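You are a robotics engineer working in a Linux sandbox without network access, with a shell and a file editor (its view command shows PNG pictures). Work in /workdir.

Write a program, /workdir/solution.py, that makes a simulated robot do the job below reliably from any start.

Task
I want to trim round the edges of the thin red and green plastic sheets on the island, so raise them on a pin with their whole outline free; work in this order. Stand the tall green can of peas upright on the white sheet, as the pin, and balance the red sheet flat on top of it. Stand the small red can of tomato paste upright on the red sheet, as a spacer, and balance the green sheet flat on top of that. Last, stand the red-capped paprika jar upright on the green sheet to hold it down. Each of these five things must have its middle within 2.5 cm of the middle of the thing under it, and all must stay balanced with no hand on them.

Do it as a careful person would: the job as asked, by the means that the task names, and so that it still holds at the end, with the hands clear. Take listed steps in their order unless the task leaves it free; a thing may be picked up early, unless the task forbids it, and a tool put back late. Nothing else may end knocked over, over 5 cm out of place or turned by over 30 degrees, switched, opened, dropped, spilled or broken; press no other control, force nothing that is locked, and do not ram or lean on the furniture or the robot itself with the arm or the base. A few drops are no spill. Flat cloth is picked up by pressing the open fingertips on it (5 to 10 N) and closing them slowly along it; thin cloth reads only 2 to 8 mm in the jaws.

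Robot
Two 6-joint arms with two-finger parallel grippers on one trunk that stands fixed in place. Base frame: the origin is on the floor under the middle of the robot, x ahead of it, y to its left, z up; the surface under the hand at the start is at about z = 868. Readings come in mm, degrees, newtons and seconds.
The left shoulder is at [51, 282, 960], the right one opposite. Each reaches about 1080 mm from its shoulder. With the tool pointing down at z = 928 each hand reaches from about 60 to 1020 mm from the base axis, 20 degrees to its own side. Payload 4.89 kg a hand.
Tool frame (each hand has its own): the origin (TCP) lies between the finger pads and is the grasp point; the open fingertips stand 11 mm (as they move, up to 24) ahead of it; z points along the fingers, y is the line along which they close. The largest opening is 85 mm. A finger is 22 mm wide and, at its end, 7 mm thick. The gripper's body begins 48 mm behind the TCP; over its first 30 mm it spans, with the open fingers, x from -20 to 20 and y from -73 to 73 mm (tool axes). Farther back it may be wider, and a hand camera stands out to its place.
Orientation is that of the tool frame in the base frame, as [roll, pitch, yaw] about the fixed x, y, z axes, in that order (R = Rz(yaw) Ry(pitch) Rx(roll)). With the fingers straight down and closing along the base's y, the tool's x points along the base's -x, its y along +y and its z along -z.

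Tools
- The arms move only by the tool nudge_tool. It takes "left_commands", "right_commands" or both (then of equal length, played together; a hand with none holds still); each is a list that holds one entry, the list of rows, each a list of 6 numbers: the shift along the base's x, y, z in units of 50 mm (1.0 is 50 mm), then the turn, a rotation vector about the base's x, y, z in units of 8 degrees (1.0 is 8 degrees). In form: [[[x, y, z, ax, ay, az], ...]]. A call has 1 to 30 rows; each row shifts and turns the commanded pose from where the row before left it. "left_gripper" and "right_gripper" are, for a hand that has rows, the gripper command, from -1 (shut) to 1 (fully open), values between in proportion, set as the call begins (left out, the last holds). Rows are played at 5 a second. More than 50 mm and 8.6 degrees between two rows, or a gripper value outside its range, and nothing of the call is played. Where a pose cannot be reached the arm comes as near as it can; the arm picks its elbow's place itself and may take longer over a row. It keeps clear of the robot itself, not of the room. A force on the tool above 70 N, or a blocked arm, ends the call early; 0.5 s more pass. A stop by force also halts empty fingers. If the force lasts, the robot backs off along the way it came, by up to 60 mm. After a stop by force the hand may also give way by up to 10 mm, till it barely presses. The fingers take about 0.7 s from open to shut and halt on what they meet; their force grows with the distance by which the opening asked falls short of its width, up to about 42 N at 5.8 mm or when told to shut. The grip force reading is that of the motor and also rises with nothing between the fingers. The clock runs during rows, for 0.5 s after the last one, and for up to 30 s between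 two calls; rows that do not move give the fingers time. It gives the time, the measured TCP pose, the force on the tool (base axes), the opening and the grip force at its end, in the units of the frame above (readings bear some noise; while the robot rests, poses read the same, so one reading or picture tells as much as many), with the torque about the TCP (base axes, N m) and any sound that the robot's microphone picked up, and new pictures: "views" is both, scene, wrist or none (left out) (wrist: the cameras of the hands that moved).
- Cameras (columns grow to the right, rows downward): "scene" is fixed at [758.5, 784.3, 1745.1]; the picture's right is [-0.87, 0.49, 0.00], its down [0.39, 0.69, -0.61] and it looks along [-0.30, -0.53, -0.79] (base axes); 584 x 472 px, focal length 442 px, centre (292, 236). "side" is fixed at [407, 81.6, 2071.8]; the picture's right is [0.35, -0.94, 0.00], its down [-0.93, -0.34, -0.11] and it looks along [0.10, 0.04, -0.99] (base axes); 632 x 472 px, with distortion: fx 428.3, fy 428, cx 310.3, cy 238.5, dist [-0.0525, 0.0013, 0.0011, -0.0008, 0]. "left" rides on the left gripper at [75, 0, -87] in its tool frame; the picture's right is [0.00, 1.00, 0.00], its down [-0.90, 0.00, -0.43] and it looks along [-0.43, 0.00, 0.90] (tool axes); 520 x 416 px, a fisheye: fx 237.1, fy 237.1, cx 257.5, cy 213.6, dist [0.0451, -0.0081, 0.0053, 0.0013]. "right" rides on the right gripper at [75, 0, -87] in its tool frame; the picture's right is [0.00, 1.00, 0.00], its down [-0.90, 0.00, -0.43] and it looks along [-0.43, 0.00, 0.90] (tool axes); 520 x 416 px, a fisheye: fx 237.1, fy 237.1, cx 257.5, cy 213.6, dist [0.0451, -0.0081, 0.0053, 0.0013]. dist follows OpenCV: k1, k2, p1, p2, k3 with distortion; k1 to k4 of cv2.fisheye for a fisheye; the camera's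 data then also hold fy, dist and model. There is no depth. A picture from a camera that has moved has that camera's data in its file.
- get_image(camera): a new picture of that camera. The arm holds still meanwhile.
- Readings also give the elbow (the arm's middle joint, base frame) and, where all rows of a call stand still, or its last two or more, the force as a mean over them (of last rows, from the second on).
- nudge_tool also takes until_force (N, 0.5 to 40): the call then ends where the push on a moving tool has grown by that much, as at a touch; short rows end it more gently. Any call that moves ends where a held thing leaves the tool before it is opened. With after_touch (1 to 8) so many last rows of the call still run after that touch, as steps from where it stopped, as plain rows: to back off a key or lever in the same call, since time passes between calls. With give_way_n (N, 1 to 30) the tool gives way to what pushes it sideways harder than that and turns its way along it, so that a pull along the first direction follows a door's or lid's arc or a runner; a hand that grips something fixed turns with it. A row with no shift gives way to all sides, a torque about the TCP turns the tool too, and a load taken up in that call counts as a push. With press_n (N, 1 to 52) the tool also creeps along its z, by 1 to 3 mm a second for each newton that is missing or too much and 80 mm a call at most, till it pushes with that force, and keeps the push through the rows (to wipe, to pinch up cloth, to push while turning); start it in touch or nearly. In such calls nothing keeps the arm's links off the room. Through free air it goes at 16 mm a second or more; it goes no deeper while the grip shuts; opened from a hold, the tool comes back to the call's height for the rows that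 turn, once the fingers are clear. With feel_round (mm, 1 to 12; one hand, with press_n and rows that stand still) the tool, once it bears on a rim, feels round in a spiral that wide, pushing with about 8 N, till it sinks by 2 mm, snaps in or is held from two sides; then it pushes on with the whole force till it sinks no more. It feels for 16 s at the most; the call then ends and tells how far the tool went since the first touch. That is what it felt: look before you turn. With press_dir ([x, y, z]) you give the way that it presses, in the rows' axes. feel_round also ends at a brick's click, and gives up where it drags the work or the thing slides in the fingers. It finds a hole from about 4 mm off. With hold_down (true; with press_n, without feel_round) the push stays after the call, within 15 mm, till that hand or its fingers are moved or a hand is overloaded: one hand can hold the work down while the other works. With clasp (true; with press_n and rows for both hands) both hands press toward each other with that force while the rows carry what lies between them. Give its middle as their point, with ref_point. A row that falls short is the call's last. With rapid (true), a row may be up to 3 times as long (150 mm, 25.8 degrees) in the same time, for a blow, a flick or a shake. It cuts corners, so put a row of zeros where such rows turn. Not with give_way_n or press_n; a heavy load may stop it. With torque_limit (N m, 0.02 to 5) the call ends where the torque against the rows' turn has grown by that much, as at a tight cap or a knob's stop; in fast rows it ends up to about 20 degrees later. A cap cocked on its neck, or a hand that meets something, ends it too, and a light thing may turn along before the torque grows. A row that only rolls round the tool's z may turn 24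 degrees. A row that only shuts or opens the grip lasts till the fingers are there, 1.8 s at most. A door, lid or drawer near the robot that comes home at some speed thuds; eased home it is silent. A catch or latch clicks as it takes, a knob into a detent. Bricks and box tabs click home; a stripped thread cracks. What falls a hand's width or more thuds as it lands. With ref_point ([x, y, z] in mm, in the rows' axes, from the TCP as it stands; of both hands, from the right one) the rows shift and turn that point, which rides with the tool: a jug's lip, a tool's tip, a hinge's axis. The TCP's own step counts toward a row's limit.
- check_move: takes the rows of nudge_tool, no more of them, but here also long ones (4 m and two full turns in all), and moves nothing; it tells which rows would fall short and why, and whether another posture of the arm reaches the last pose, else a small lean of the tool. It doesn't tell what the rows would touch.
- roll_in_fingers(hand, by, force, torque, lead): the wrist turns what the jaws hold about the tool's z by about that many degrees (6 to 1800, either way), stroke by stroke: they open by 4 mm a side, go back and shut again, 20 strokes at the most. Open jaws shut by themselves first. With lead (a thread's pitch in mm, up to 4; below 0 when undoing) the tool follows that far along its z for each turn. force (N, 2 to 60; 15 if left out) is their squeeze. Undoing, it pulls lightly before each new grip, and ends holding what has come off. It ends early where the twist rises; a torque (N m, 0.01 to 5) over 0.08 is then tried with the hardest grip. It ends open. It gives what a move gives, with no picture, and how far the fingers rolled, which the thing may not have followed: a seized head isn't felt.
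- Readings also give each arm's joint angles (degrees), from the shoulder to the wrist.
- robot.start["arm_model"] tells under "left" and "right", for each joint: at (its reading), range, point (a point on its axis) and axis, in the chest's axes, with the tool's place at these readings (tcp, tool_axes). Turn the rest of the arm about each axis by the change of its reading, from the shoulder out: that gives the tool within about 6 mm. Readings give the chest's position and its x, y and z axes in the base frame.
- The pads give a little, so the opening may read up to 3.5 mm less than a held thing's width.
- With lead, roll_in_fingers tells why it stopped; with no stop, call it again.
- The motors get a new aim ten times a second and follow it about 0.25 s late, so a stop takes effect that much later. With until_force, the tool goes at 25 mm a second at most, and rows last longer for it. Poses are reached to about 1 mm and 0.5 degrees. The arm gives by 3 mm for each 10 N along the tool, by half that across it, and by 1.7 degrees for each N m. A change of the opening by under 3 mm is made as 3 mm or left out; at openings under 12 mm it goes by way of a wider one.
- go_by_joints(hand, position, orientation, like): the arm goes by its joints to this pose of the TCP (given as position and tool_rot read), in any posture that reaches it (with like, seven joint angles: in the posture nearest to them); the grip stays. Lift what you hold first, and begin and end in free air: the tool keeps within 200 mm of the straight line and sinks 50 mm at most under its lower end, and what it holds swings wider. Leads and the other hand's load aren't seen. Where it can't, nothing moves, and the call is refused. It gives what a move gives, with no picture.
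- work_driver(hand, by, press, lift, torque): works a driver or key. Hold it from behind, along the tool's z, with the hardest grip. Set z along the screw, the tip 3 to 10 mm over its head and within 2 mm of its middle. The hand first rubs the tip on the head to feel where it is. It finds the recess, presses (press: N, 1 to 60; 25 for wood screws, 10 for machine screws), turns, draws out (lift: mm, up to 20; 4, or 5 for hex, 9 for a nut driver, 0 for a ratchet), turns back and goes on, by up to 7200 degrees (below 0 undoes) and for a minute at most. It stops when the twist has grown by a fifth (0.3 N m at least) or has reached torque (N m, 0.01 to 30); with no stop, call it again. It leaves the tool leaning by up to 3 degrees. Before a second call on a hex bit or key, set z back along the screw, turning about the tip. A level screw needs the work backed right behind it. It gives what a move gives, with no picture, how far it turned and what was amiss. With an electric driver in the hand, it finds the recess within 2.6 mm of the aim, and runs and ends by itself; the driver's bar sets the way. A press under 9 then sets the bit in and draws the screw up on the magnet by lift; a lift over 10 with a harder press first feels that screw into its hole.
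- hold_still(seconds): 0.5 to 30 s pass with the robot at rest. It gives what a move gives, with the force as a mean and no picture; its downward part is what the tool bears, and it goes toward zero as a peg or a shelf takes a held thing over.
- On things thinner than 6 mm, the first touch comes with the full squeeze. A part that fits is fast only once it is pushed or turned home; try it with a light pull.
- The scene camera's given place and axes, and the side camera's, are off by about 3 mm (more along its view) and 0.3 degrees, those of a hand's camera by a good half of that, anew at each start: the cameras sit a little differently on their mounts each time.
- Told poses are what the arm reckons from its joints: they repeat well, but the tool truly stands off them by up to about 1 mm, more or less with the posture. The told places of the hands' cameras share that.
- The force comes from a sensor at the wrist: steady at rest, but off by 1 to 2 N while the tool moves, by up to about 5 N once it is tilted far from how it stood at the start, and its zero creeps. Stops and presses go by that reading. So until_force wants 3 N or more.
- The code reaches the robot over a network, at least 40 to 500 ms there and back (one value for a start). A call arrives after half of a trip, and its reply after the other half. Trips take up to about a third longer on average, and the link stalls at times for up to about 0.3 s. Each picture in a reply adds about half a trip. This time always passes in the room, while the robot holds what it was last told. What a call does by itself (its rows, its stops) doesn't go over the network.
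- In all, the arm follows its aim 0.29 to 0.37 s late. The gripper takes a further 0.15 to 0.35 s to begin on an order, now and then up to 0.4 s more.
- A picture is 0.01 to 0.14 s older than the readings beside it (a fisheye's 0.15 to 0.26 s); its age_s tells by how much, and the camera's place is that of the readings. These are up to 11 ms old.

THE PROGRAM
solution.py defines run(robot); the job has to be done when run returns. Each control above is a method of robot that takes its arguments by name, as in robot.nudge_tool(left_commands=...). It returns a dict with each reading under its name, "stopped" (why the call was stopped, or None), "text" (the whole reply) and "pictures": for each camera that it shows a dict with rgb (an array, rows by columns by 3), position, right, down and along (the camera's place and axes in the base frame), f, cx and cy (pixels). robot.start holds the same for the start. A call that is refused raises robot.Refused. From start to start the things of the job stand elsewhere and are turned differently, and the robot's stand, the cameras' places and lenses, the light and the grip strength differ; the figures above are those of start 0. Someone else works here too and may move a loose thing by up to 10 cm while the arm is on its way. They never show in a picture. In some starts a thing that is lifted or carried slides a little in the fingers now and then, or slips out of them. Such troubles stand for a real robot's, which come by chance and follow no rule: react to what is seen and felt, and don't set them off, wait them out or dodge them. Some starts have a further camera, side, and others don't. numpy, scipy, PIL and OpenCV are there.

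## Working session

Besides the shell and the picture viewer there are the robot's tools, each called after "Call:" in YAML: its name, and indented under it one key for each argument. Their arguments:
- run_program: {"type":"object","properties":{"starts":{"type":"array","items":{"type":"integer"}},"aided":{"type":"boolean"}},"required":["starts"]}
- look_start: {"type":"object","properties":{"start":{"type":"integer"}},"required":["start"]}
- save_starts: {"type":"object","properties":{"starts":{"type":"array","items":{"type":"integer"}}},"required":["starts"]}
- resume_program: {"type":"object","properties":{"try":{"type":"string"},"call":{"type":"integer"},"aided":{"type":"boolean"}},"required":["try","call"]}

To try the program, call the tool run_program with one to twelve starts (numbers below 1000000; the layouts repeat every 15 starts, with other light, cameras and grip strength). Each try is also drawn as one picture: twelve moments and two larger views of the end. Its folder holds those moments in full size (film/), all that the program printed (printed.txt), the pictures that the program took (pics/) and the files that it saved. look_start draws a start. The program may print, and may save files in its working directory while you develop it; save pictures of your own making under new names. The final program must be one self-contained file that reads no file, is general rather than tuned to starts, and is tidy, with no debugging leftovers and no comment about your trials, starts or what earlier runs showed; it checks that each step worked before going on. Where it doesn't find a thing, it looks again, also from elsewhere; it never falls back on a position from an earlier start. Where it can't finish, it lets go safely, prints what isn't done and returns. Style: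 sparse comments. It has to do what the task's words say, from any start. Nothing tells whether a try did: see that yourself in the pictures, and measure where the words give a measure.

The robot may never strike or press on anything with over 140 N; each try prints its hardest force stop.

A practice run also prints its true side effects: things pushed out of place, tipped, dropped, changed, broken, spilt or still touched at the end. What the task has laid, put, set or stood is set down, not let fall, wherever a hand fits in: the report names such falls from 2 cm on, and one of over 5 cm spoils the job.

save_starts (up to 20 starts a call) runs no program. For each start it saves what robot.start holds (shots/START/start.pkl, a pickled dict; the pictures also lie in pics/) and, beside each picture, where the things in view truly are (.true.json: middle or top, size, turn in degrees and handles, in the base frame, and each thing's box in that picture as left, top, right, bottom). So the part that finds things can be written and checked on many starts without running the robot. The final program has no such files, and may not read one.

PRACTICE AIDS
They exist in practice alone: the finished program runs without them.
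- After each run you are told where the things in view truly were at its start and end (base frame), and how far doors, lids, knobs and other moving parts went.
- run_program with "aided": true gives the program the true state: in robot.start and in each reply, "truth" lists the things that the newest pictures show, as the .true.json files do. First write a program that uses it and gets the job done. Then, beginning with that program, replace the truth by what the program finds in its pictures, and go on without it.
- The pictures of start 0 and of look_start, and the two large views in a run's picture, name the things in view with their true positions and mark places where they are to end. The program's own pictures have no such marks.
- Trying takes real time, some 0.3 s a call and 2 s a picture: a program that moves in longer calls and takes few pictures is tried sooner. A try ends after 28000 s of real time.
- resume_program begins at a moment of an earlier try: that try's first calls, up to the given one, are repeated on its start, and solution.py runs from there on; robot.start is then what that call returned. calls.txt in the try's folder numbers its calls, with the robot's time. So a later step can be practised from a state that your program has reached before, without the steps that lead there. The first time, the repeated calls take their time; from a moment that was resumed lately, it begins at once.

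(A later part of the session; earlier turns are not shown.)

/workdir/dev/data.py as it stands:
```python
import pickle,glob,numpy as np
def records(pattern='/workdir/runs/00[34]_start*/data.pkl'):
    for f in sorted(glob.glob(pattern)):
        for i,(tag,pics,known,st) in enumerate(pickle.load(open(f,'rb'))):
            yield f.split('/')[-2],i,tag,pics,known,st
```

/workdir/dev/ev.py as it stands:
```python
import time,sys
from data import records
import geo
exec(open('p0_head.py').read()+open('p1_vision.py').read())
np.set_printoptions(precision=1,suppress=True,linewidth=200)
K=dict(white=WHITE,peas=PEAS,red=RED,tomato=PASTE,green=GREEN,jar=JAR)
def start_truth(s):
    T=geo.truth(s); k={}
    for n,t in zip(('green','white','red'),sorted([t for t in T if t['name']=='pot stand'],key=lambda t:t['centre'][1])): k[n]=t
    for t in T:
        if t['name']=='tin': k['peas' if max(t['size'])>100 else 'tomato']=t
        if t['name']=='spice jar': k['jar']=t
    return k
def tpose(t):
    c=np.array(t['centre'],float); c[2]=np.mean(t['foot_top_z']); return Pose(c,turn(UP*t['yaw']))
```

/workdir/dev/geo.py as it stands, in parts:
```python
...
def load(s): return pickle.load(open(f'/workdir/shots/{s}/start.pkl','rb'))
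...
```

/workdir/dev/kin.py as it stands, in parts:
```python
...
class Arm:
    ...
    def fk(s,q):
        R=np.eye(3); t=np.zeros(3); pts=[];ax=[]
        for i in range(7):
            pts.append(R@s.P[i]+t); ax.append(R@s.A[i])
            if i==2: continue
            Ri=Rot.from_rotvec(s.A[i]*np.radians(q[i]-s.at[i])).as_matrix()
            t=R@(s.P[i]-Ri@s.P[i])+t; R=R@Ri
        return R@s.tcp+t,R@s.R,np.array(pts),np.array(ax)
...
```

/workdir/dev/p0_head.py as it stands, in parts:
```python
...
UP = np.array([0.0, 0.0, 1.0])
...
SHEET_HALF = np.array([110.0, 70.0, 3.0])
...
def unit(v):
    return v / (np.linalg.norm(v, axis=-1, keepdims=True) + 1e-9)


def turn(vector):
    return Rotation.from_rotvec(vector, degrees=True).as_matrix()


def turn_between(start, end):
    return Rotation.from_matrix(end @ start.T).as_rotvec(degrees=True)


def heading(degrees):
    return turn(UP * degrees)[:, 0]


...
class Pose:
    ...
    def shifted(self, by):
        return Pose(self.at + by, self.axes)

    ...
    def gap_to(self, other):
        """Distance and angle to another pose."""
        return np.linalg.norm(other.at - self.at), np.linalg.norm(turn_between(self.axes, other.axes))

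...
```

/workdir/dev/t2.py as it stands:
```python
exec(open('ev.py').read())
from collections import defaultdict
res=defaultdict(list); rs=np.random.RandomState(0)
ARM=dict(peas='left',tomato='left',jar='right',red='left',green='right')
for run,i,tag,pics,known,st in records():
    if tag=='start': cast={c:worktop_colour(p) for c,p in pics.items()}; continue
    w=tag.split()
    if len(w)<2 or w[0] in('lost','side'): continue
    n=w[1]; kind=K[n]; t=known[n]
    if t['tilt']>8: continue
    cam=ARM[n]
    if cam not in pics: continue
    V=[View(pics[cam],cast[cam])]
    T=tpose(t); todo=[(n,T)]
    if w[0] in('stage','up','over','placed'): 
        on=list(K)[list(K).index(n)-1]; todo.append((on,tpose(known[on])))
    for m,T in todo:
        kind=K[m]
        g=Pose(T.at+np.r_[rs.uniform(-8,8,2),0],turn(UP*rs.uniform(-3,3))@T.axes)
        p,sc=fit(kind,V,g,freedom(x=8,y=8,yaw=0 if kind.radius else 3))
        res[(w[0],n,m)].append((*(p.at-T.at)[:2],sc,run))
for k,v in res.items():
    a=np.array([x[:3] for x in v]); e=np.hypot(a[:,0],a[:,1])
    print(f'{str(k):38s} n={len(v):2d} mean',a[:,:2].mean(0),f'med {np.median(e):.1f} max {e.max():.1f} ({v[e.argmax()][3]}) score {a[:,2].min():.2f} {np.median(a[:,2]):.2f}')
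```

```bash
cd /workdir/dev && sed -i "s/    cam=ARM\[n\]; V=/    cam=ARM[n]\n    if cam not in pics: continue\n    V=/" t2.py && time python3 t2.py
```

```text
('hover', 'peas', 'peas')              n=17 mean [ 1.3 -4. ] med 2.8 max 49.4 (004_start8) score 0.56 0.74
('between', 'peas', 'peas')            n= 1 mean [-1.2  0.5] med 1.3 max 1.3 (003_start1) score 0.62 0.62
('held', 'peas', 'peas')               n= 1 mean [-1.1  1. ] med 1.5 max 1.5 (003_start1) score 0.72 0.72
('up', 'peas', 'peas')                 n= 1 mean [-1.2  0.3] med 1.2 max 1.2 (003_start1) score 0.60 0.60
('up', 'peas', 'white')                n= 1 mean [0.6 1.4] med 1.5 max 1.5 (003_start1) score 0.60 0.60
('over', 'peas', 'peas')               n=13 mean [-0.7 -0.9] med 1.5 max 3.1 (004_start4) score 0.69 0.78
('over', 'peas', 'white')              n=13 mean [ 0.2 -1.1] med 1.6 max 4.9 (004_start2) score 0.40 0.51
('placed', 'peas', 'peas')             n=13 mean [-0.9 -1.2] med 2.6 max 4.0 (004_start13) score 0.41 0.74
('placed', 'peas', 'white')            n=13 mean [ 0.1 -1.5] med 1.7 max 5.2 (004_start2) score 0.60 0.74
('hover', 'red', 'red')                n=39 mean [-0.2 -1.6] med 2.9 max 6.1 (004_start8) score 0.83 0.94
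('dragged', 'red', 'red')              n=18 mean [ 0.5 -1.1] med 1.5 max 5.6 (004_start2) score 0.30 0.68
('pre', 'red', 'red')                  n=16 mean [ 0.  -2.8] med 3.6 max 8.2 (004_start2) score 0.92 0.94
('held', 'red', 'red')                 n= 1 mean [-1.1  1. ] med 1.5 max 1.5 (003_start1) score 0.87 0.87
('up', 'red', 'red')                   n= 9 mean [-0.3 -1.6] med 2.0 max 5.7 (004_start0) score 0.75 0.89
('up', 'red', 'peas')                  n= 9 mean [-1.7 -0.5] med 2.9 max 5.9 (003_start1) score 0.34 0.67
('over', 'red', 'red')                 n= 9 mean [-0.8 -0.7] med 1.6 max 4.5 (004_start0) score 0.83 0.90
('over', 'red', 'peas')                n= 9 mean [ 0.8 -2.8] med 6.1 max 9.2 (004_start5) score 0.00 0.01
('placed', 'red', 'red')               n=16 mean [ 0.1 -2.6] med 3.0 max 8.8 (004_start2) score 0.84 0.90
('placed', 'red', 'peas')              n=16 mean [ 1.  -2.7] med 4.2 max 11.1 (004_start7) score 0.00 0.01
('hover', 'tomato', 'tomato')          n=14 mean [-0.7  2.7] med 2.2 max 33.6 (004_start13) score 0.55 0.69
('between', 'tomato', 'tomato')        n= 3 mean [-1.3  1. ] med 1.9 max 2.1 (003_start1) score 0.70 0.73
('held', 'tomato', 'tomato')           n= 3 mean [-1.2  0.9] med 1.7 max 1.9 (003_start1) score 0.72 0.73
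('up', 'tomato', 'tomato')             n=10 mean [-1.8  0.3] med 2.3 max 4.4 (004_start13) score 0.73 0.76
('up', 'tomato', 'red')                n=10 mean [1.6 1.2] med 2.7 max 10.2 (003_start1) score 0.00 0.75
('over', 'tomato', 'tomato')           n=10 mean [-1.5 -0.4] med 1.8 max 3.8 (004_start13) score 0.54 0.70
('over', 'tomato', 'red')              n=10 mean [0.4 0. ] med 2.4 max 6.4 (003_start1) score 0.28 0.44
('placed', 'tomato', 'tomato')         n= 8 mean [-0.9  0. ] med 2.3 max 3.9 (003_start1) score 0.53 0.70
('placed', 'tomato', 'red')            n= 8 mean [-0.8 -1.2] med 2.1 max 4.5 (004_start0) score 0.72 0.90
('hover', 'green', 'green')            n=32 mean [-2.2 -3. ] med 2.7 max 9.1 (004_start0) score 0.86 0.91
('dragged', 'green', 'green')          n=22 mean [-3.4 -2.2] med 6.1 max 7.1 (004_start0) score 0.47 0.91
('pre', 'green', 'green')              n=12 mean [-4.3 -2.3] med 3.0 max 15.1 (004_start0) score 0.64 0.89
('held', 'green', 'green')             n= 1 mean [-3.2 -1.8] med 3.7 max 3.7 (003_start1) score 0.80 0.80
('up', 'green', 'green')               n= 8 mean [-5.2 -2.5] med 3.3 max 14.9 (004_start0) score 0.60 0.77
('up', 'green', 'tomato')              n= 8 mean [-0.7 -1.2] med 2.3 max 2.6 (004_start0) score 0.38 0.44
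('over', 'green', 'green')             n= 5 mean [-1.7 -0.7] med 2.9 max 3.0 (003_start1) score 0.74 0.80
('over', 'green', 'tomato')            n= 5 mean [-2.4  1.5] med 7.7 max 8.2 (004_start10) score 0.00 0.00
('hover', 'jar', 'jar')                n= 5 mean [ 0.1 -0.2] med 0.9 max 1.9 (004_start10) score 0.83 0.84
('between', 'jar', 'jar')              n= 1 mean [-2.5  0. ] med 2.5 max 2.5 (003_start1) score 0.78 0.78
('held', 'jar', 'jar')                 n= 1 mean [-3.4  0.6] med 3.4 max 3.4 (003_start1) score 0.74 0.74
('up', 'jar', 'jar')                   n= 5 mean [-0.7  0.4] med 2.4 max 3.1 (004_start7) score 0.53 0.67
('up', 'jar', 'green')                 n= 5 mean [ 0.8 -0.6] med 2.0 max 6.4 (003_start1) score 0.00 0.69
('over', 'jar', 'jar')                 n= 5 mean [-1.   0.6] med 2.4 max 4.1 (003_start1) score 0.48 0.56
('over', 'jar', 'green')               n= 5 mean [ 0.5 -0.4] med 1.2 max 3.1 (004_start10) score 0.15 0.42
('placed', 'jar', 'jar')               n= 5 mean [-0.   0.1] med 1.9 max 2.4 (004_start7) score 0.62 0.79
('placed', 'jar', 'green')             n= 5 mean [-0.6 -0.2] med 1.6 max 2.0 (004_start13) score 0.21 0.81
('gripped', 'peas', 'peas')            n=13 mean [-0.6 -1. ] med 1.6 max 3.4 (004_start2) score 0.65 0.78
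('lift', 'peas', 'peas')               n=13 mean [-0.6 -0.8] med 1.6 max 3.7 (004_start13) score 0.68 0.76
('stage', 'peas', 'peas')              n=13 mean [-0.6 -0.7] med 1.3 max 4.2 (004_start2) score 0.65 0.78
('stage', 'peas', 'white')             n=13 mean [ 0.1 -1.7] med 1.8 max 4.9 (004_start2) score 0.43 0.55
('gripped', 'red', 'red')              n=15 mean [ 0.6 -3. ] med 3.0 max 8.3 (004_start2) score 0.85 0.88
('lift', 'red', 'red')                 n=15 mean [ 0.4 -3.3] med 3.4 max 8.5 (004_start2) score 0.83 0.88
('in', 'red', 'red')                   n=15 mean [ 0.1 -2.7] med 3.5 max 7.5 (004_start2) score 0.85 0.88
('gripped', 'tomato', 'tomato')        n= 9 mean [-1.2 -0.9] med 2.0 max 3.9 (004_start13) score 0.72 0.76
('lift', 'tomato', 'tomato')           n= 9 mean [-1.3 -0.7] med 2.1 max 4.0 (004_start13) score 0.74 0.77
('stage', 'tomato', 'tomato')          n= 8 mean [-1.2 -0.2] med 2.1 max 3.8 (004_start13) score 0.68 0.76
('stage', 'tomato', 'red')             n= 8 mean [-0.7 -2.5] med 5.0 max 6.7 (004_start5) score 0.16 0.20
('gripped', 'green', 'green')          n=11 mean [-4.4 -2.8] med 3.7 max 15.0 (004_start0) score 0.63 0.85
('lift', 'green', 'green')             n=11 mean [-3.9 -2.9] med 3.4 max 15.0 (004_start0) score 0.55 0.82
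('in', 'green', 'green')               n=11 mean [-4.2 -2.8] med 3.7 max 15.4 (004_start0) score 0.68 0.82
('placed', 'green', 'green')           n=11 mean [-4.1 -2.7] med 2.4 max 15.3 (004_start0) score 0.68 0.85
('placed', 'green', 'tomato')          n=11 mean [ 1.2 -0.5] med 3.0 max 9.9 (004_start1) score 0.00 0.39
('gripped', 'jar', 'jar')              n= 4 mean [-0.4 -0.1] med 1.7 max 2.3 (004_start7) score 0.57 0.66
('lift', 'jar', 'jar')                 n= 4 mean [-0.3  0.1] med 1.9 max 3.0 (004_start1) score 0.61 0.70
('stage', 'jar', 'jar')                n= 4 mean [-0.6  0.1] med 2.3 max 2.6 (004_start7) score 0.58 0.64
('stage', 'jar', 'green')              n= 4 mean [0.7 2.1] med 3.7 max 6.2 (004_start7) score 0.01 0.01
real	0m23.808s
user	0m22.296s
sys	0m1.323s
```

```bash
cd /workdir && grep -h -H EVENT runs/004*/printed.txt | sed 's#runs/004_##; s#/printed.txt:EVENT##' | cut -c1-190; python3 -c "
import sys; sys.path.insert(0,'dev')
import pickle
d=pickle.load(open('shots/0/start.pkl','rb')); print(d['arm_model']['left'])"
```

```text
start0 red up dt 6.5 shift [-1.2  0.2  4.3] hand [ 531.6  237.3 1005.2] now [612.0, 292.0, 1007.0] 0.0 1 w 6.0 41.0 
start0 green in dt 3.7 shift [ 0.3  0.8 -0.2] hand [ 506.3 -153.3  886.2] now [588.0, -208.0, 886.0] 0.0 0 w 6.0 40.8 stopped in row 4 (left hand): the force on the tool passed i
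start0 MOVED green [-189.  -45. -870.] -77.0
start0 green lift dt 2.7 shift [ 0.  -0.1  4.8] hand [203.7 -98.8 863.4] now [334.0, -198.0, 3.0] -77.0 0 w 0.0 34.0 
start0 green up dt 9.2 shift [-107.3   44.5 -216.8] hand [ 311.  -143.3 1080.1] now [334.0, -198.0, 3.0] -77.0 0 w 0.0 33.9 
start0 green lift dt 2.7 shift [-0.9  0.3  5.8] hand [ 204.7 -100.1  862.6] now [334.0, -198.0, 3.0] -77.0 0 w 0.0 32.6 
start0 green up dt 9.2 shift [-107.4   43.  -218.3] hand [ 312.1 -143.1 1080.8] now [334.0, -198.0, 3.0] -77.0 0 w 0.0 32.4 
start0 green lift dt 2.6 shift [0.  0.1 6.1] hand [204.2 -99.5 862.6] now [334.0, -198.0, 3.0] -77.0 0 w 0.0 33.7 
start0 green up dt 9.2 shift [-108.    42.2 -218.1] hand [ 312.2 -141.7 1080.6] now [334.0, -198.0, 3.0] -77.0 0 w 0.0 34.1 
start1 green in dt 2.7 shift [-0.2 -0.1  0. ] hand [455.5   1.1 886.6] now [538.0, -53.0, 886.0] 0.0 0 w 6.0 30.2 stopped in row 3 (left hand): the force on the tool passed i
start10 green up dt 7.4 shift [ 0.  -0.6  4. ] hand [ 528.6  -64.9 1081.5] now [611.0, -119.0, 1084.0] 1.0 1 w 6.0 38.0 
start13 red in dt 3.5 shift [0.1 0.1 1. ] hand [406.3 218.3 885.5] now [488.0, 273.0, 885.0] 0.0 1 w 6.0 27.3 stopped in row 4 (right hand): the force on the tool passed 
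start13 MOVED red [ 3. 12. -1.] -3.0
start13 MOVED tomato [-10. -58.   0.] -130.0
start13 MOVED tomato [ -6. -31.   0.] -129.0
start13 jar lift dt 1.6 shift [-0.6 -0.4 -4.7] hand [ 681.8 -364.1 1003.2] now [681.0, -364.0, 972.0] 98.0 1 w 47.2 27.2 
start2 MOVED peas [-35.   6.   0.] 5.0
start2 red in dt 3.5 shift [ 0.5 -1.   0.3] hand [405.9 114.8 885.4] now [488.0, 170.0, 885.0] 0.0 0 w 5.9 21.1 stopped in row 3 (right hand): the force on the tool passed 
start2 MOVED red [-236.  -14. -795.] -149.0
start3 red in dt 3.1 shift [-0.1 -0.8  1.1] hand [455.5 299.  885.5] now [537.0, 354.0, 886.0] 0.0 0 w 6.0 35.7 stopped in row 4 (right hand): the force on the tool passed 
start3 MOVED red [-170.   68. -870.] 143.0
start3 red over dt 10.0 shift [-265.4  163.3   31.6] hand [ 475.2   42.4 1004.8] now [301.0, 367.0, 3.0] 143.0 180 w 0.0 28.8 
start3 LEANING red
start4 tomato stage dt 4.2 shift [  7.9  10.4 -68.2] hand [552.2 352.9 978. ] now [560.0, 363.0, 895.0] -3.0 90 w 0.0 13.6 stopped in row 9 (left hand): the held thing left the tool; 
start4 FALLEN tomato
start5 peas stage dt 5.6 shift [-0.4  0.1 -5.4] hand [ 561.8 -119.5 1015.5] now [561.0, -121.0, 975.0] 103.0 0 w 72.0 20.7 
start5 red up dt 4.8 shift [ 0.2 -1.6  3.2] hand [ 423.3   75.2 1005.6] now [506.0, 128.0, 1007.0] -1.0 1 w 6.1 22.4 
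start5 green in dt 3.0 shift [ 0.3 -0.1  1.3] hand [ 406.5 -314.9  885.5] now [488.0, -369.0, 886.0] 0.0 0 w 6.1 21.9 stopped in row 4 (left hand): the force on the tool passed i
start5 MOVED green [-135.  -13. -870.] -175.0
start5 green over dt 9.5 shift [-296.3 -127.4  -49.1] hand [ 479.8  -64.2 1080.5] now [287.0, -327.0, 3.0] -175.0 180 w 0.0 18.4 
start5 LEANING green
start6 red in dt 3.7 shift [-1.3  0.7  1.3] hand [456.  332.1 886.5] now [538.0, 387.0, 888.0] 0.0 0 w 6.1 29.9 stopped in row 4 (right hand): the force on the tool passed 
start6 MOVED red [-1557.   393.  -803.] -24.0
start7 peas stage dt 4.2 shift [ 32.1  76.5 -60.1] hand [ 680.5  269.6 1015.8] now [713.0, 346.0, 922.0] 0.0 0 w 40.5 1.7 stopped in row 6 (left hand): the held thing left the tool; 
start7 red up dt 6.4 shift [ 0.3 -0.1  3.3] hand [ 485.   344.5 1005. ] now [567.0, 399.0, 1006.0] 0.0 1 w 6.0 44.3 
start7 tomato stage dt 5.8 shift [-25.3  70.6 -59.7] hand [627.3 329.2 977.6] now [602.0, 400.0, 903.0] -154.0 0 w 0.0 36.7 stopped in row 11 (left hand): the held thing left the tool;
start7 green up dt 7.1 shift [0.1 0.4 4.4] hand [ 485.   -95.2 1081.3] now [566.0, -150.0, 1084.0] 0.0 1 w 6.0 44.6 
start8 MOVED peas [-19.  43.   0.] 60.0
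start8 MOVED peas [-5. 11.  0.] 60.0
start8 peas stage dt 4.8 shift [-0.2  0.5 -5.2] hand [ 624.1  -33.9 1015.2] now [624.0, -33.0, 976.0] 51.0 0 w 72.2 32.5 
start8 red in dt 2.5 shift [-0.4  0.7  1.2] hand [504.6 378.1 886. ] now [587.0, 433.0, 886.0] 0.0 0 w 5.9 36.8 stopped in row 3 (right hand): the force on the tool passed 
start8 MOVED red [-501.  213. -869.] 131.0
start9 red in dt 2.5 shift [ 0.8 -0.1  1.1] hand [456.5 383.7 885.9] now [539.0, 438.0, 886.0] 0.0 0 w 6.1 25.2 stopped in row 3 (right hand): the force on the tool passed 
start9 MOVED red [ 7. 12. -2.] -3.0
start9 red in dt 2.7 shift [-0.5  0.1  0.1] hand [456.5 338.6 886.6] now [538.0, 394.0, 886.0] 0.0 0 w 6.1 25.5 stopped in row 4 (right hand): the force on the tool passed 
start9 MOVED red [ 2. 11. -2.] -3.0
start9 green in dt 2.7 shift [ 0.2 -0.8  0.4] hand [455.8 -85.6 886. ] now [537.0, -141.0, 885.0] 0.0 1 w 6.1 25.2 stopped in row 4 (left hand): the force on the tool passed i
start9 MOVED green [-213. -149. -845.] 93.0
{'at': [3.76, -5.69, 0.0, 90.22, 84.51, 89.98, 3.75], 'range': [[-170.0, 170.0], [-95.0, 112.0], [0.0, 0.0], [2.0, 164.0], [-66.0, 273.0], [-170.0, 170.0], [-175.0, 175.0]], 'point': [[60.0, 420.0, 0.0], [51.0, 282.3, 0.0], [51.0, 282.3, 0.0], [17.5, 415.8, 422.9], [406.9, 390.2, 460.3], [398.5, 263.5, 460.3], [498.3, 256.9, 360.3]], 'axis': [[0.0, 0.0, -1.0], [0.0655, 0.9979, 0.0], [0.0, 0.0, 0.0], [0.0655, 0.9979, 0.0], [-0.0655, -0.9979, 0.0], [0.9979, -0.0655, -0.0003], [0.0003, 0.0003, 1.0]], 'slides': [False, False, False, False, False, False, False], 'tcp': [498.3, 256.9, 218.2], 'tool_axes': [[-1.0, 0.0002, 0.0003], [0.0002, 1.0, -0.0003], [-0.0003, -0.0003, -1.0]]}
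```

```bash
cd /workdir && grep -h "^touch" runs/004_start{1,10,7}/printed.txt | sed 's/ r \[[^]]*\]//; s/stop stopped in//' | cut -c1-170; grep -h "^pre" runs/004_start1/printed.txt | cut -c1-170; cd dev; python3 - <<'E'
from data import records
for run,i,tag,pics,known,st in records('/workdir/runs/004_start1/data.pkl'):
    if tag.split()[0] in('pre','over','end'): print(tag,st['left_joint angles'],st['right_joint angles'],st['left_ft_force'],st['right_ft_force'])
E
```

```text
touch left t 27.0 p [611.1, 112.1, 961.9] F [0.8, 0.6, -2.3] T [-0.04, 0.11, 0.01] w 74.0 30.4  row 6 (left hand): the force on the tool changed by as much as was asked; 
touch right t 80.7 p [526.9, 57.6, 985.0] F [2.2, 3.1, -2.1] T [0.14, -0.11, -0.11] w 6.0 30.1  row 6 (right hand): the force on the tool changed by as much as was asked;
touch left t 113.9 p [609.6, 113.8, 1038.9] F [0.0, 0.3, -1.3] T [-0.02, 0.0, 0.02] w 53.2 30.6  row 6 (left hand): the force on the tool changed by as much as was asked;
touch left t 211.3 p [526.6, 171.7, 1060.3] F [-2.3, -2.2, -4.2] T [-0.28, -0.24, 0.42] w 6.0 30.5  row 8 (left hand): the force on the tool changed by as much as was ask
touch right t 244.5 p [608.1, 117.1, 1138.4] F [0.2, 0.3, 1.6] T [-0.04, 0.04, 0.01] w 47.5 29.7  row 7 (right hand): the force on the tool changed by as much as was aske
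touch left t 32.7 p [628.6, 69.1, 962.9] F [0.3, -0.7, -3.0] T [0.06, 0.01, 0.01] w 73.1 36.5  row 5 (left hand): the force on the tool changed by as much as was asked; t
touch right t 107.0 p [548.1, 14.3, 985.3] F [0.9, -1.9, 4.7] T [-0.33, 0.54, 0.32] w 6.0 37.5  row 7 (right hand): the force on the tool changed by as much as was asked;
touch left t 149.1 p [629.4, 68.2, 1038.8] F [0.1, 0.3, -1.4] T [-0.05, 0.01, 0.0] w 54.1 38.4  row 5 (left hand): the force on the tool changed by as much as was asked; 
touch left t 220.2 p [547.1, 123.1, 1061.1] F [-1.6, -2.8, 3.6] T [0.32, 0.39, 0.48] w 6.0 38.3  row 6 (left hand): the force on the tool changed by as much as was asked;
touch right t 262.1 p [629.0, 69.8, 1139.1] F [0.4, -0.1, 0.3] T [0.04, -0.02, 0.0] w 47.1 38.3  row 7 (right hand): the force on the tool changed by as much as was asked
touch left t 50.7 p [628.8, 158.8, 962.4] F [0.8, 0.3, -3.1] T [-0.1, 0.16, 0.0] w 72.0 44.5  row 6 (left hand): the force on the tool changed by as much as was asked; th
touch right t 130.5 p [547.1, 104.2, 985.7] F [0.3, -3.4, 4.4] T [-0.24, 0.27, 0.35] w 6.0 44.2  row 8 (right hand): the force on the tool changed by as much as was asked
touch left t 192.8 p [629.0, 159.0, 1038.1] F [0.9, 0.5, -1.9] T [-0.07, 0.11, 0.01] w 52.4 44.4  row 6 (left hand): the force on the tool changed by as much as was asked
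touch left t 260.1 p [546.4, 213.3, 1060.8] F [0.1, 1.0, -0.6] T [0.0, 0.11, -0.21] w 6.0 43.8  row 8 (left hand): the force on the tool changed by as much as was asked; 
touch right t 300.5 p [626.9, 158.8, 1138.9] F [0.9, -0.3, 0.7] T [0.05, 0.14, -0.01] w 48.1 44.2  row 7 (right hand): the force on the tool changed by as much as was ask
pre right t 63.7 p [355.1, 171.7, 871.5] r [90.1, -0.2, 132.0] F [1.4, 2.9, -1.5] T [0.15, -0.18, -0.18] w 43.2 0.0 stop None
pre left t 154.6 p [355.7, 44.8, 871.5] r [-90.1, 0.1, -132.1] F [-1.2, -1.7, -3.7] T [-0.39, -0.42, 0.25] w 42.4 0.0 stop None
pre left t 193.9 p [351.6, 72.7, 870.8] r [-89.9, 0.0, -132.0] F [-2.3, -1.7, -4.4] T [-0.44, -0.5, 0.34] w 42.8 0.1 stop None
over peas [17.0, 20.3, 0.0, 89.7, 110.0, 90.0, 17.0] [-27.1, -12.9, 0.0, 93.0, 80.1, 90.0, -27.1] [0.2, 1.0, -3.8] [1.5, -0.7, -0.1]
pre red [11.3, 15.2, 0.0, 63.5, 79.1, 90.1, 11.3] [57.5, 33.5, 0.0, 117.5, 60.8, -105.5, -89.8] [0.0, 0.1, 0.6] [1.4, 2.9, -1.5]
over red [11.3, 15.2, 0.0, 63.5, 79.1, 90.1, 11.3] [29.4, 15.9, 0.0, 116.7, 42.9, -77.6, -89.9] [-0.7, 0.3, 1.1] [2.1, 3.0, -3.7]
over tomato [16.9, 17.6, 0.0, 82.2, 100.1, 89.9, 16.9] [-6.5, -14.8, 0.0, 94.3, 79.6, 90.1, -6.5] [0.5, -0.2, -1.6] [1.0, 0.0, 0.2]
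pre green [27.8, 19.9, 0.0, 151.7, 81.6, -75.8, -90.1] [29.2, 44.4, 0.0, 4.4, 49.0, 89.9, 29.2] [-1.2, -1.7, -3.7] [0.7, -0.1, 0.1]
pre green [20.7, 19.3, 0.0, 156.4, 85.9, -68.7, -90.0] [29.7, 46.0, 0.0, 1.1, 47.1, 90.1, 29.7] [-2.3, -1.7, -4.4] [0.1, -0.6, 0.7]
over green [-9.2, -9.0, 0.0, 129.6, 30.6, -38.8, -90.1] [29.7, 46.0, 0.0, 1.1, 47.1, 90.1, 29.7] [-2.3, -2.9, -5.3] [0.9, -0.2, 0.3]
over jar [-6.7, -14.7, 0.0, 94.1, 79.3, 89.8, -6.9] [34.3, 42.2, 0.0, 28.9, 71.1, 90.0, 34.4] [-0.7, 0.4, -0.2] [1.1, -0.3, -0.5]
end [-6.7, -14.7, 0.0, 94.1, 79.3, 89.8, -6.9] [-27.1, -12.4, 0.0, 92.3, 79.6, 90.2, -27.1] [-0.1, 0.1, 0.0] [0.4, 0.1, 0.4]
```

```bash
cd /workdir/dev && cat > p2_arm.py <<'E'

# ---------------------------------------------------------------- moving

UPPER_ARM, FOREARM, WRIST_OFFSET, WRIST_LINK, HAND = 425.0, 392.0, 134.0, 100.0, 242.0
JOINT_LOW = np.array([-168, -93, 2, -64, 8, -172])
JOINT_HIGH = np.array([168, 110, 168, 271, 172, 172])
OPEN = 85.0


class Setback(Exception):
    """A step did not go as it should."""


def pointing(azimuth, lean):
    """Tool axes with the fingers down but leant toward the azimuth, and the camera behind them."""
    return turn(UP * azimuth) @ turn([0, -lean, 0]) @ np.diag([-1.0, 1, -1])


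def backed(pose, distance, aside=0):
    """The tool drawn back along its fingers, and aside toward its camera."""
    return pose.shifted(pose.axes @ (aside, 0, -distance))


def sweep(way):
    """Positions and axes at short intervals along a list of poses."""
    at, axes = [way[0].at[None]], [way[0].axes[None]]
    for a, b in zip(way, way[1:]):
        distance, angle = a.gap_to(b)
        part = np.linspace(0, 1, 2 + int(max(distance / 14, angle / 3)))[1:, None]
        at.append(a.at + part * (b.at - a.at))
        axes.append(turn(part * turn_between(a.axes, b.axes)) @ a.axes)
    return np.concatenate(at), np.concatenate(axes)


def carried(balls, at, axes):
    """Balls (x, y, z, radius) that are fixed in a frame, for each pose of that frame."""
    centres = at[:, None] + balls[:, :3] @ axes.transpose(0, 2, 1)
    return np.dstack([centres, np.broadcast_to(balls[:, 3], centres.shape[:2])])


def hand_balls(opening):
    finger = ((3, 10, 9), (6, -8, 11), (12, -32, 15), (9, -60, 21))
    return np.array([(0, s * (opening / 2 + out), z, r) for s in (-1, 1) for out, z, r in finger]
                    + [(0, 0, -70, 22), (0, 0, -105, 40), (0, 0, -150, 44), (0, 0, -195, 45),
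                       (75, 0, -97, 26), (45, 0, -120, 26)])


def thing_balls(kind, pose):
    if kind.radius:
        heights = np.linspace(-1, 1, 5) * (kind.height / 2 - 5)
        balls = [(*((kind.radius - 5) * heading(a)[:2]), z, 5) for a in range(0, 360, 45) for z in heights]
    else:
        balls = list(product(np.linspace(-107, 107, 10), np.linspace(-67, 67, 7), [0], [3]))
    return carried(np.array(balls), pose.at[None], pose.axes[None])[0]


def gap_to_box(balls, pose, half):
    """Room between balls and a box or, given two half sizes, a cylinder."""
    local = np.abs((balls[..., :3] - pose.at) @ pose.axes)
    if len(half) == 2:
        local = np.stack([np.hypot(local[..., 0], local[..., 1]), local[..., 2]], -1)
    out = local - half
    return np.linalg.norm(np.maximum(out, 0), axis=-1) + np.minimum(out.max(-1), 0) - balls[..., 3]


def gap_to_thing(balls, kind, pose):
    return gap_to_box(balls, pose, (kind.radius, kind.height / 2) if kind.radius else SHEET_HALF)


def gap_to_balls(balls, others):
    a, b = balls[:, :, None], others[..., None, :, :]
    return (np.linalg.norm(a[..., :3] - b[..., :3], axis=-1) - a[..., 3] - b[..., 3]).min(-1)


class Arm:
    """One arm: its geometry, its latest readings and its moves.

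    The hand points down in the usual posture; with the wrist flipped it can lie level with the table.
    """

    def __init__(self, robot, side):
        self.robot, self.side = robot, side
        self.inward = 1 if side == "right" else -1
        self.mirror = np.array([1.0, self.inward, 1.0])
        self.base = np.add(robot.start["arm_model"][side]["point"][0], robot.start["chest position"])
        self.parking = Pose(self.mirror * (360, -610, 1200), pointing(0, 0))
        self.home = {False: Pose(self.mirror * (420, -330, 1260), pointing(0, 0)),
                     True: Pose(self.mirror * (440, -100, 1200), self.level(42))}
        self.read(robot.start)

    def level(self, angle):
        """Tool axes with one finger above the other, pointing inward by the angle."""
        return pointing(angle * self.inward, 90) @ turn(UP * 90 * self.inward)

    def read(self, reply):
        axes = Rotation.from_euler("xyz", reply[self.side + "_tool_rot"], degrees=True).as_matrix()
        self.pose = Pose(np.array(reply[self.side + "_position"], float), axes)
        self.opening = reply[self.side + "_gripper_width"]
        self.flipped = reply[self.side + "_joint angles"][5] < 0
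        self.stopped = reply["stopped"]

    def posture(self, at, axes, flipped):
        """Joint angles, room to their limits and balls round the links, for each pose of the tool."""
        tool_x, tool_z = axes[:, :, 0] * self.mirror, axes[:, :, 2] * self.mirror
        wrist = (at - self.base) * self.mirror - HAND * tool_z
        out = np.hypot(wrist[:, 0], wrist[:, 1])
        swing = np.arctan2(wrist[:, 1], wrist[:, 0]) - np.arcsin(np.minimum(WRIST_OFFSET / out, 1))
        ahead = np.column_stack([np.cos(swing), np.sin(swing), 0 * swing])
        across = np.cross(UP, ahead)
        bend = np.arccos(np.clip((tool_z * across).sum(1), -1, 1))
        link = unit(np.cross(tool_z, across)) * (-1 if flipped else 1)
        end = wrist - WRIST_LINK * link - WRIST_OFFSET * across
        span = np.linalg.norm(end, axis=1)
        elbow = np.arccos(np.clip((span ** 2 - UPPER_ARM ** 2 - FOREARM ** 2) / (2 * UPPER_ARM * FOREARM), -1, 1))
        shoulder = (np.arctan2((end * ahead).sum(1), end[:, 2])
                    - np.arctan2(FOREARM * np.sin(elbow), UPPER_ARM + FOREARM * np.cos(elbow)))
        pitch = (shoulder + elbow + np.arctan2(link[:, 2], (link * ahead).sum(1)) + 1.33) % (2 * np.pi) - 1.33
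        roll = np.arctan2((np.cross(tool_x, link) * tool_z).sum(1), -(link * tool_x).sum(1))
        joints = np.degrees(np.column_stack([swing, shoulder, elbow, pitch, bend, roll]))
        room = np.min([2 * np.minimum(joints - JOINT_LOW, JOINT_HIGH - joints).min(1),
                       UPPER_ARM + FOREARM - 4 - span, span - 125, out - WRIST_OFFSET - 12], 0)
        knee = UPPER_ARM * (np.sin(shoulder)[:, None] * ahead + np.cos(shoulder)[:, None] * UP)
        links = ([(0 * end, 66), (0 * end - 90 * UP, 70), (138 * across, 66)]
                 + [(138 * across + t * knee, 50) for t in (0.25, 0.5, 0.75, 1)]
                 + [(knee + t * (end - knee), 48) for t in (0, 0.25, 0.5, 0.75)]
                 + [(end, 52), (wrist - WRIST_LINK * link, 52), (wrist, 52)])
        balls = np.stack([np.column_stack([self.base + p * self.mirror, np.full(len(p), r)]) for p, r in links], 1)
        return joints, room, balls

    def body(self, way, flipped=False):
        """Balls round all that the arm and hand fill on a way."""
        at, axes = (values[::-3] for values in sweep(way))
        return np.hstack([self.posture(at, axes, flipped)[2], carried(hand_balls(OPEN), at, axes)]).reshape(-1, 4)

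    def nudge(self, rows, **options):
        self.read(self.robot.nudge_tool(**{self.side + "_commands": [rows]}, **options))

    def rows_to(self, goal, step):
        shift, swing = goal.at - self.pose.at, turn_between(self.pose.axes, goal.axes)
        count = 1 + int(max(np.linalg.norm(shift) / step, np.linalg.norm(swing) / min(7, step / 2)))
        return [(np.r_[shift / 50, swing / 8] / count).tolist()] * count

    def feel(self, goal, step, force):
        """Move straight toward the goal; True if something was touched on the way."""
        self.nudge(self.rows_to(goal, step)[:30], until_force=force)
        return bool(self.stopped)

    def move(self, goal, step=40):
        rows = self.rows_to(goal, step)
        for first in range(0, len(rows), 30):
            self.nudge(rows[first:first + 30])
            if self.stopped:
                raise Setback(self.stopped)
        if max(self.pose.gap_to(goal)) > 2.5:
            self.nudge(self.rows_to(goal, 15)[:30])
        if self.stopped or max(self.pose.gap_to(goal)) > 7:
            raise Setback(self.stopped or f"the {self.side} arm fell short")

    def grip(self, opening):
        self.nudge([[0] * 6] * 5, **{self.side + "_gripper": 2 * opening / OPEN - 1})

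    def flip(self):
        goal = self.home[not self.flipped]
        like = self.posture(goal.at[None], goal.axes[None], not self.flipped)[0][0]
        like[4] *= 1 if self.flipped else -1
        self.read(self.robot.go_by_joints(
            hand=self.side, position=goal.at.tolist(), like=np.insert(like, 2, 0).tolist(),
            orientation=Rotation.from_matrix(goal.axes).as_euler("xyz", degrees=True).tolist()))
        if self.stopped or max(self.pose.gap_to(goal)) > 7:
            raise Setback(self.stopped or f"the {self.side} wrist did not flip")
E
cat > t3.py <<'E'
exec(open('ev.py').read()+open('p2_arm.py').read())
class R: start=geo.load(0)
arms=[Arm(R,s) for s in('left','right')]; worst=0;n=0
for run,i,tag,pics,known,st in records():
    for a in arms:
        if a.side+'_position' not in st: continue
        a.read(st); q,room,b=a.posture(a.pose.at[None],a.pose.axes[None],a.flipped)
        t=np.delete(st[a.side+'_joint angles'],2); t[4]=abs(t[4]); e=np.abs(q[0]-t).max(); n+=1
        if e>2 and room[0]>0: print(run,tag,a.side,q[0],t,room)
        if room[0]>0: worst=max(worst,e)
print(n,worst)
from kin import Arm as NA
A=NA(R.start,'right'); a=arms[1]
qs=[]
for f in(False,True):
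    q=a.posture(a.home[f].at[None],a.home[f].axes[None],f)[0][0]; q[4]*=-1 if f else 1; qs.append(np.insert(q,2,0)); print(q)
P=np.array([A.fk(qs[0]+t*(qs[1]-qs[0]))[0] for t in np.linspace(0,1,11)]); d=unit(P[-1]-P[0])
print(P, np.linalg.norm(np.cross(P-P[0],d),axis=1))
E
python3 t3.py | tail -30
```

```text
1152 0.30616155508456444
[ -7.2 -16.7  86.5  69.9  90.   -7.2]
[  6.5 -23.9 121.    7.1 -54.5 -90. ]
[[ 420.1 -330.  1260.1]
 [ 387.1 -257.6 1235.7]
 [ 355.2 -190.9 1230.9]
 [ 331.1 -133.7 1241.2]
 [ 319.6  -88.4 1260.2]
 [ 322.7  -56.7 1280.2]
 [ 339.4  -38.9 1293.5]
 [ 365.7  -35.  1294.2]
 [ 395.9  -44.4 1278.6]
 [ 422.8  -66.4 1246.2]
 [ 440.   -99.9 1200. ]] [  0.   39.6  76.8 109.6 134.4 148.1 147.9 132.4 101.5  56.5   0. ]
```

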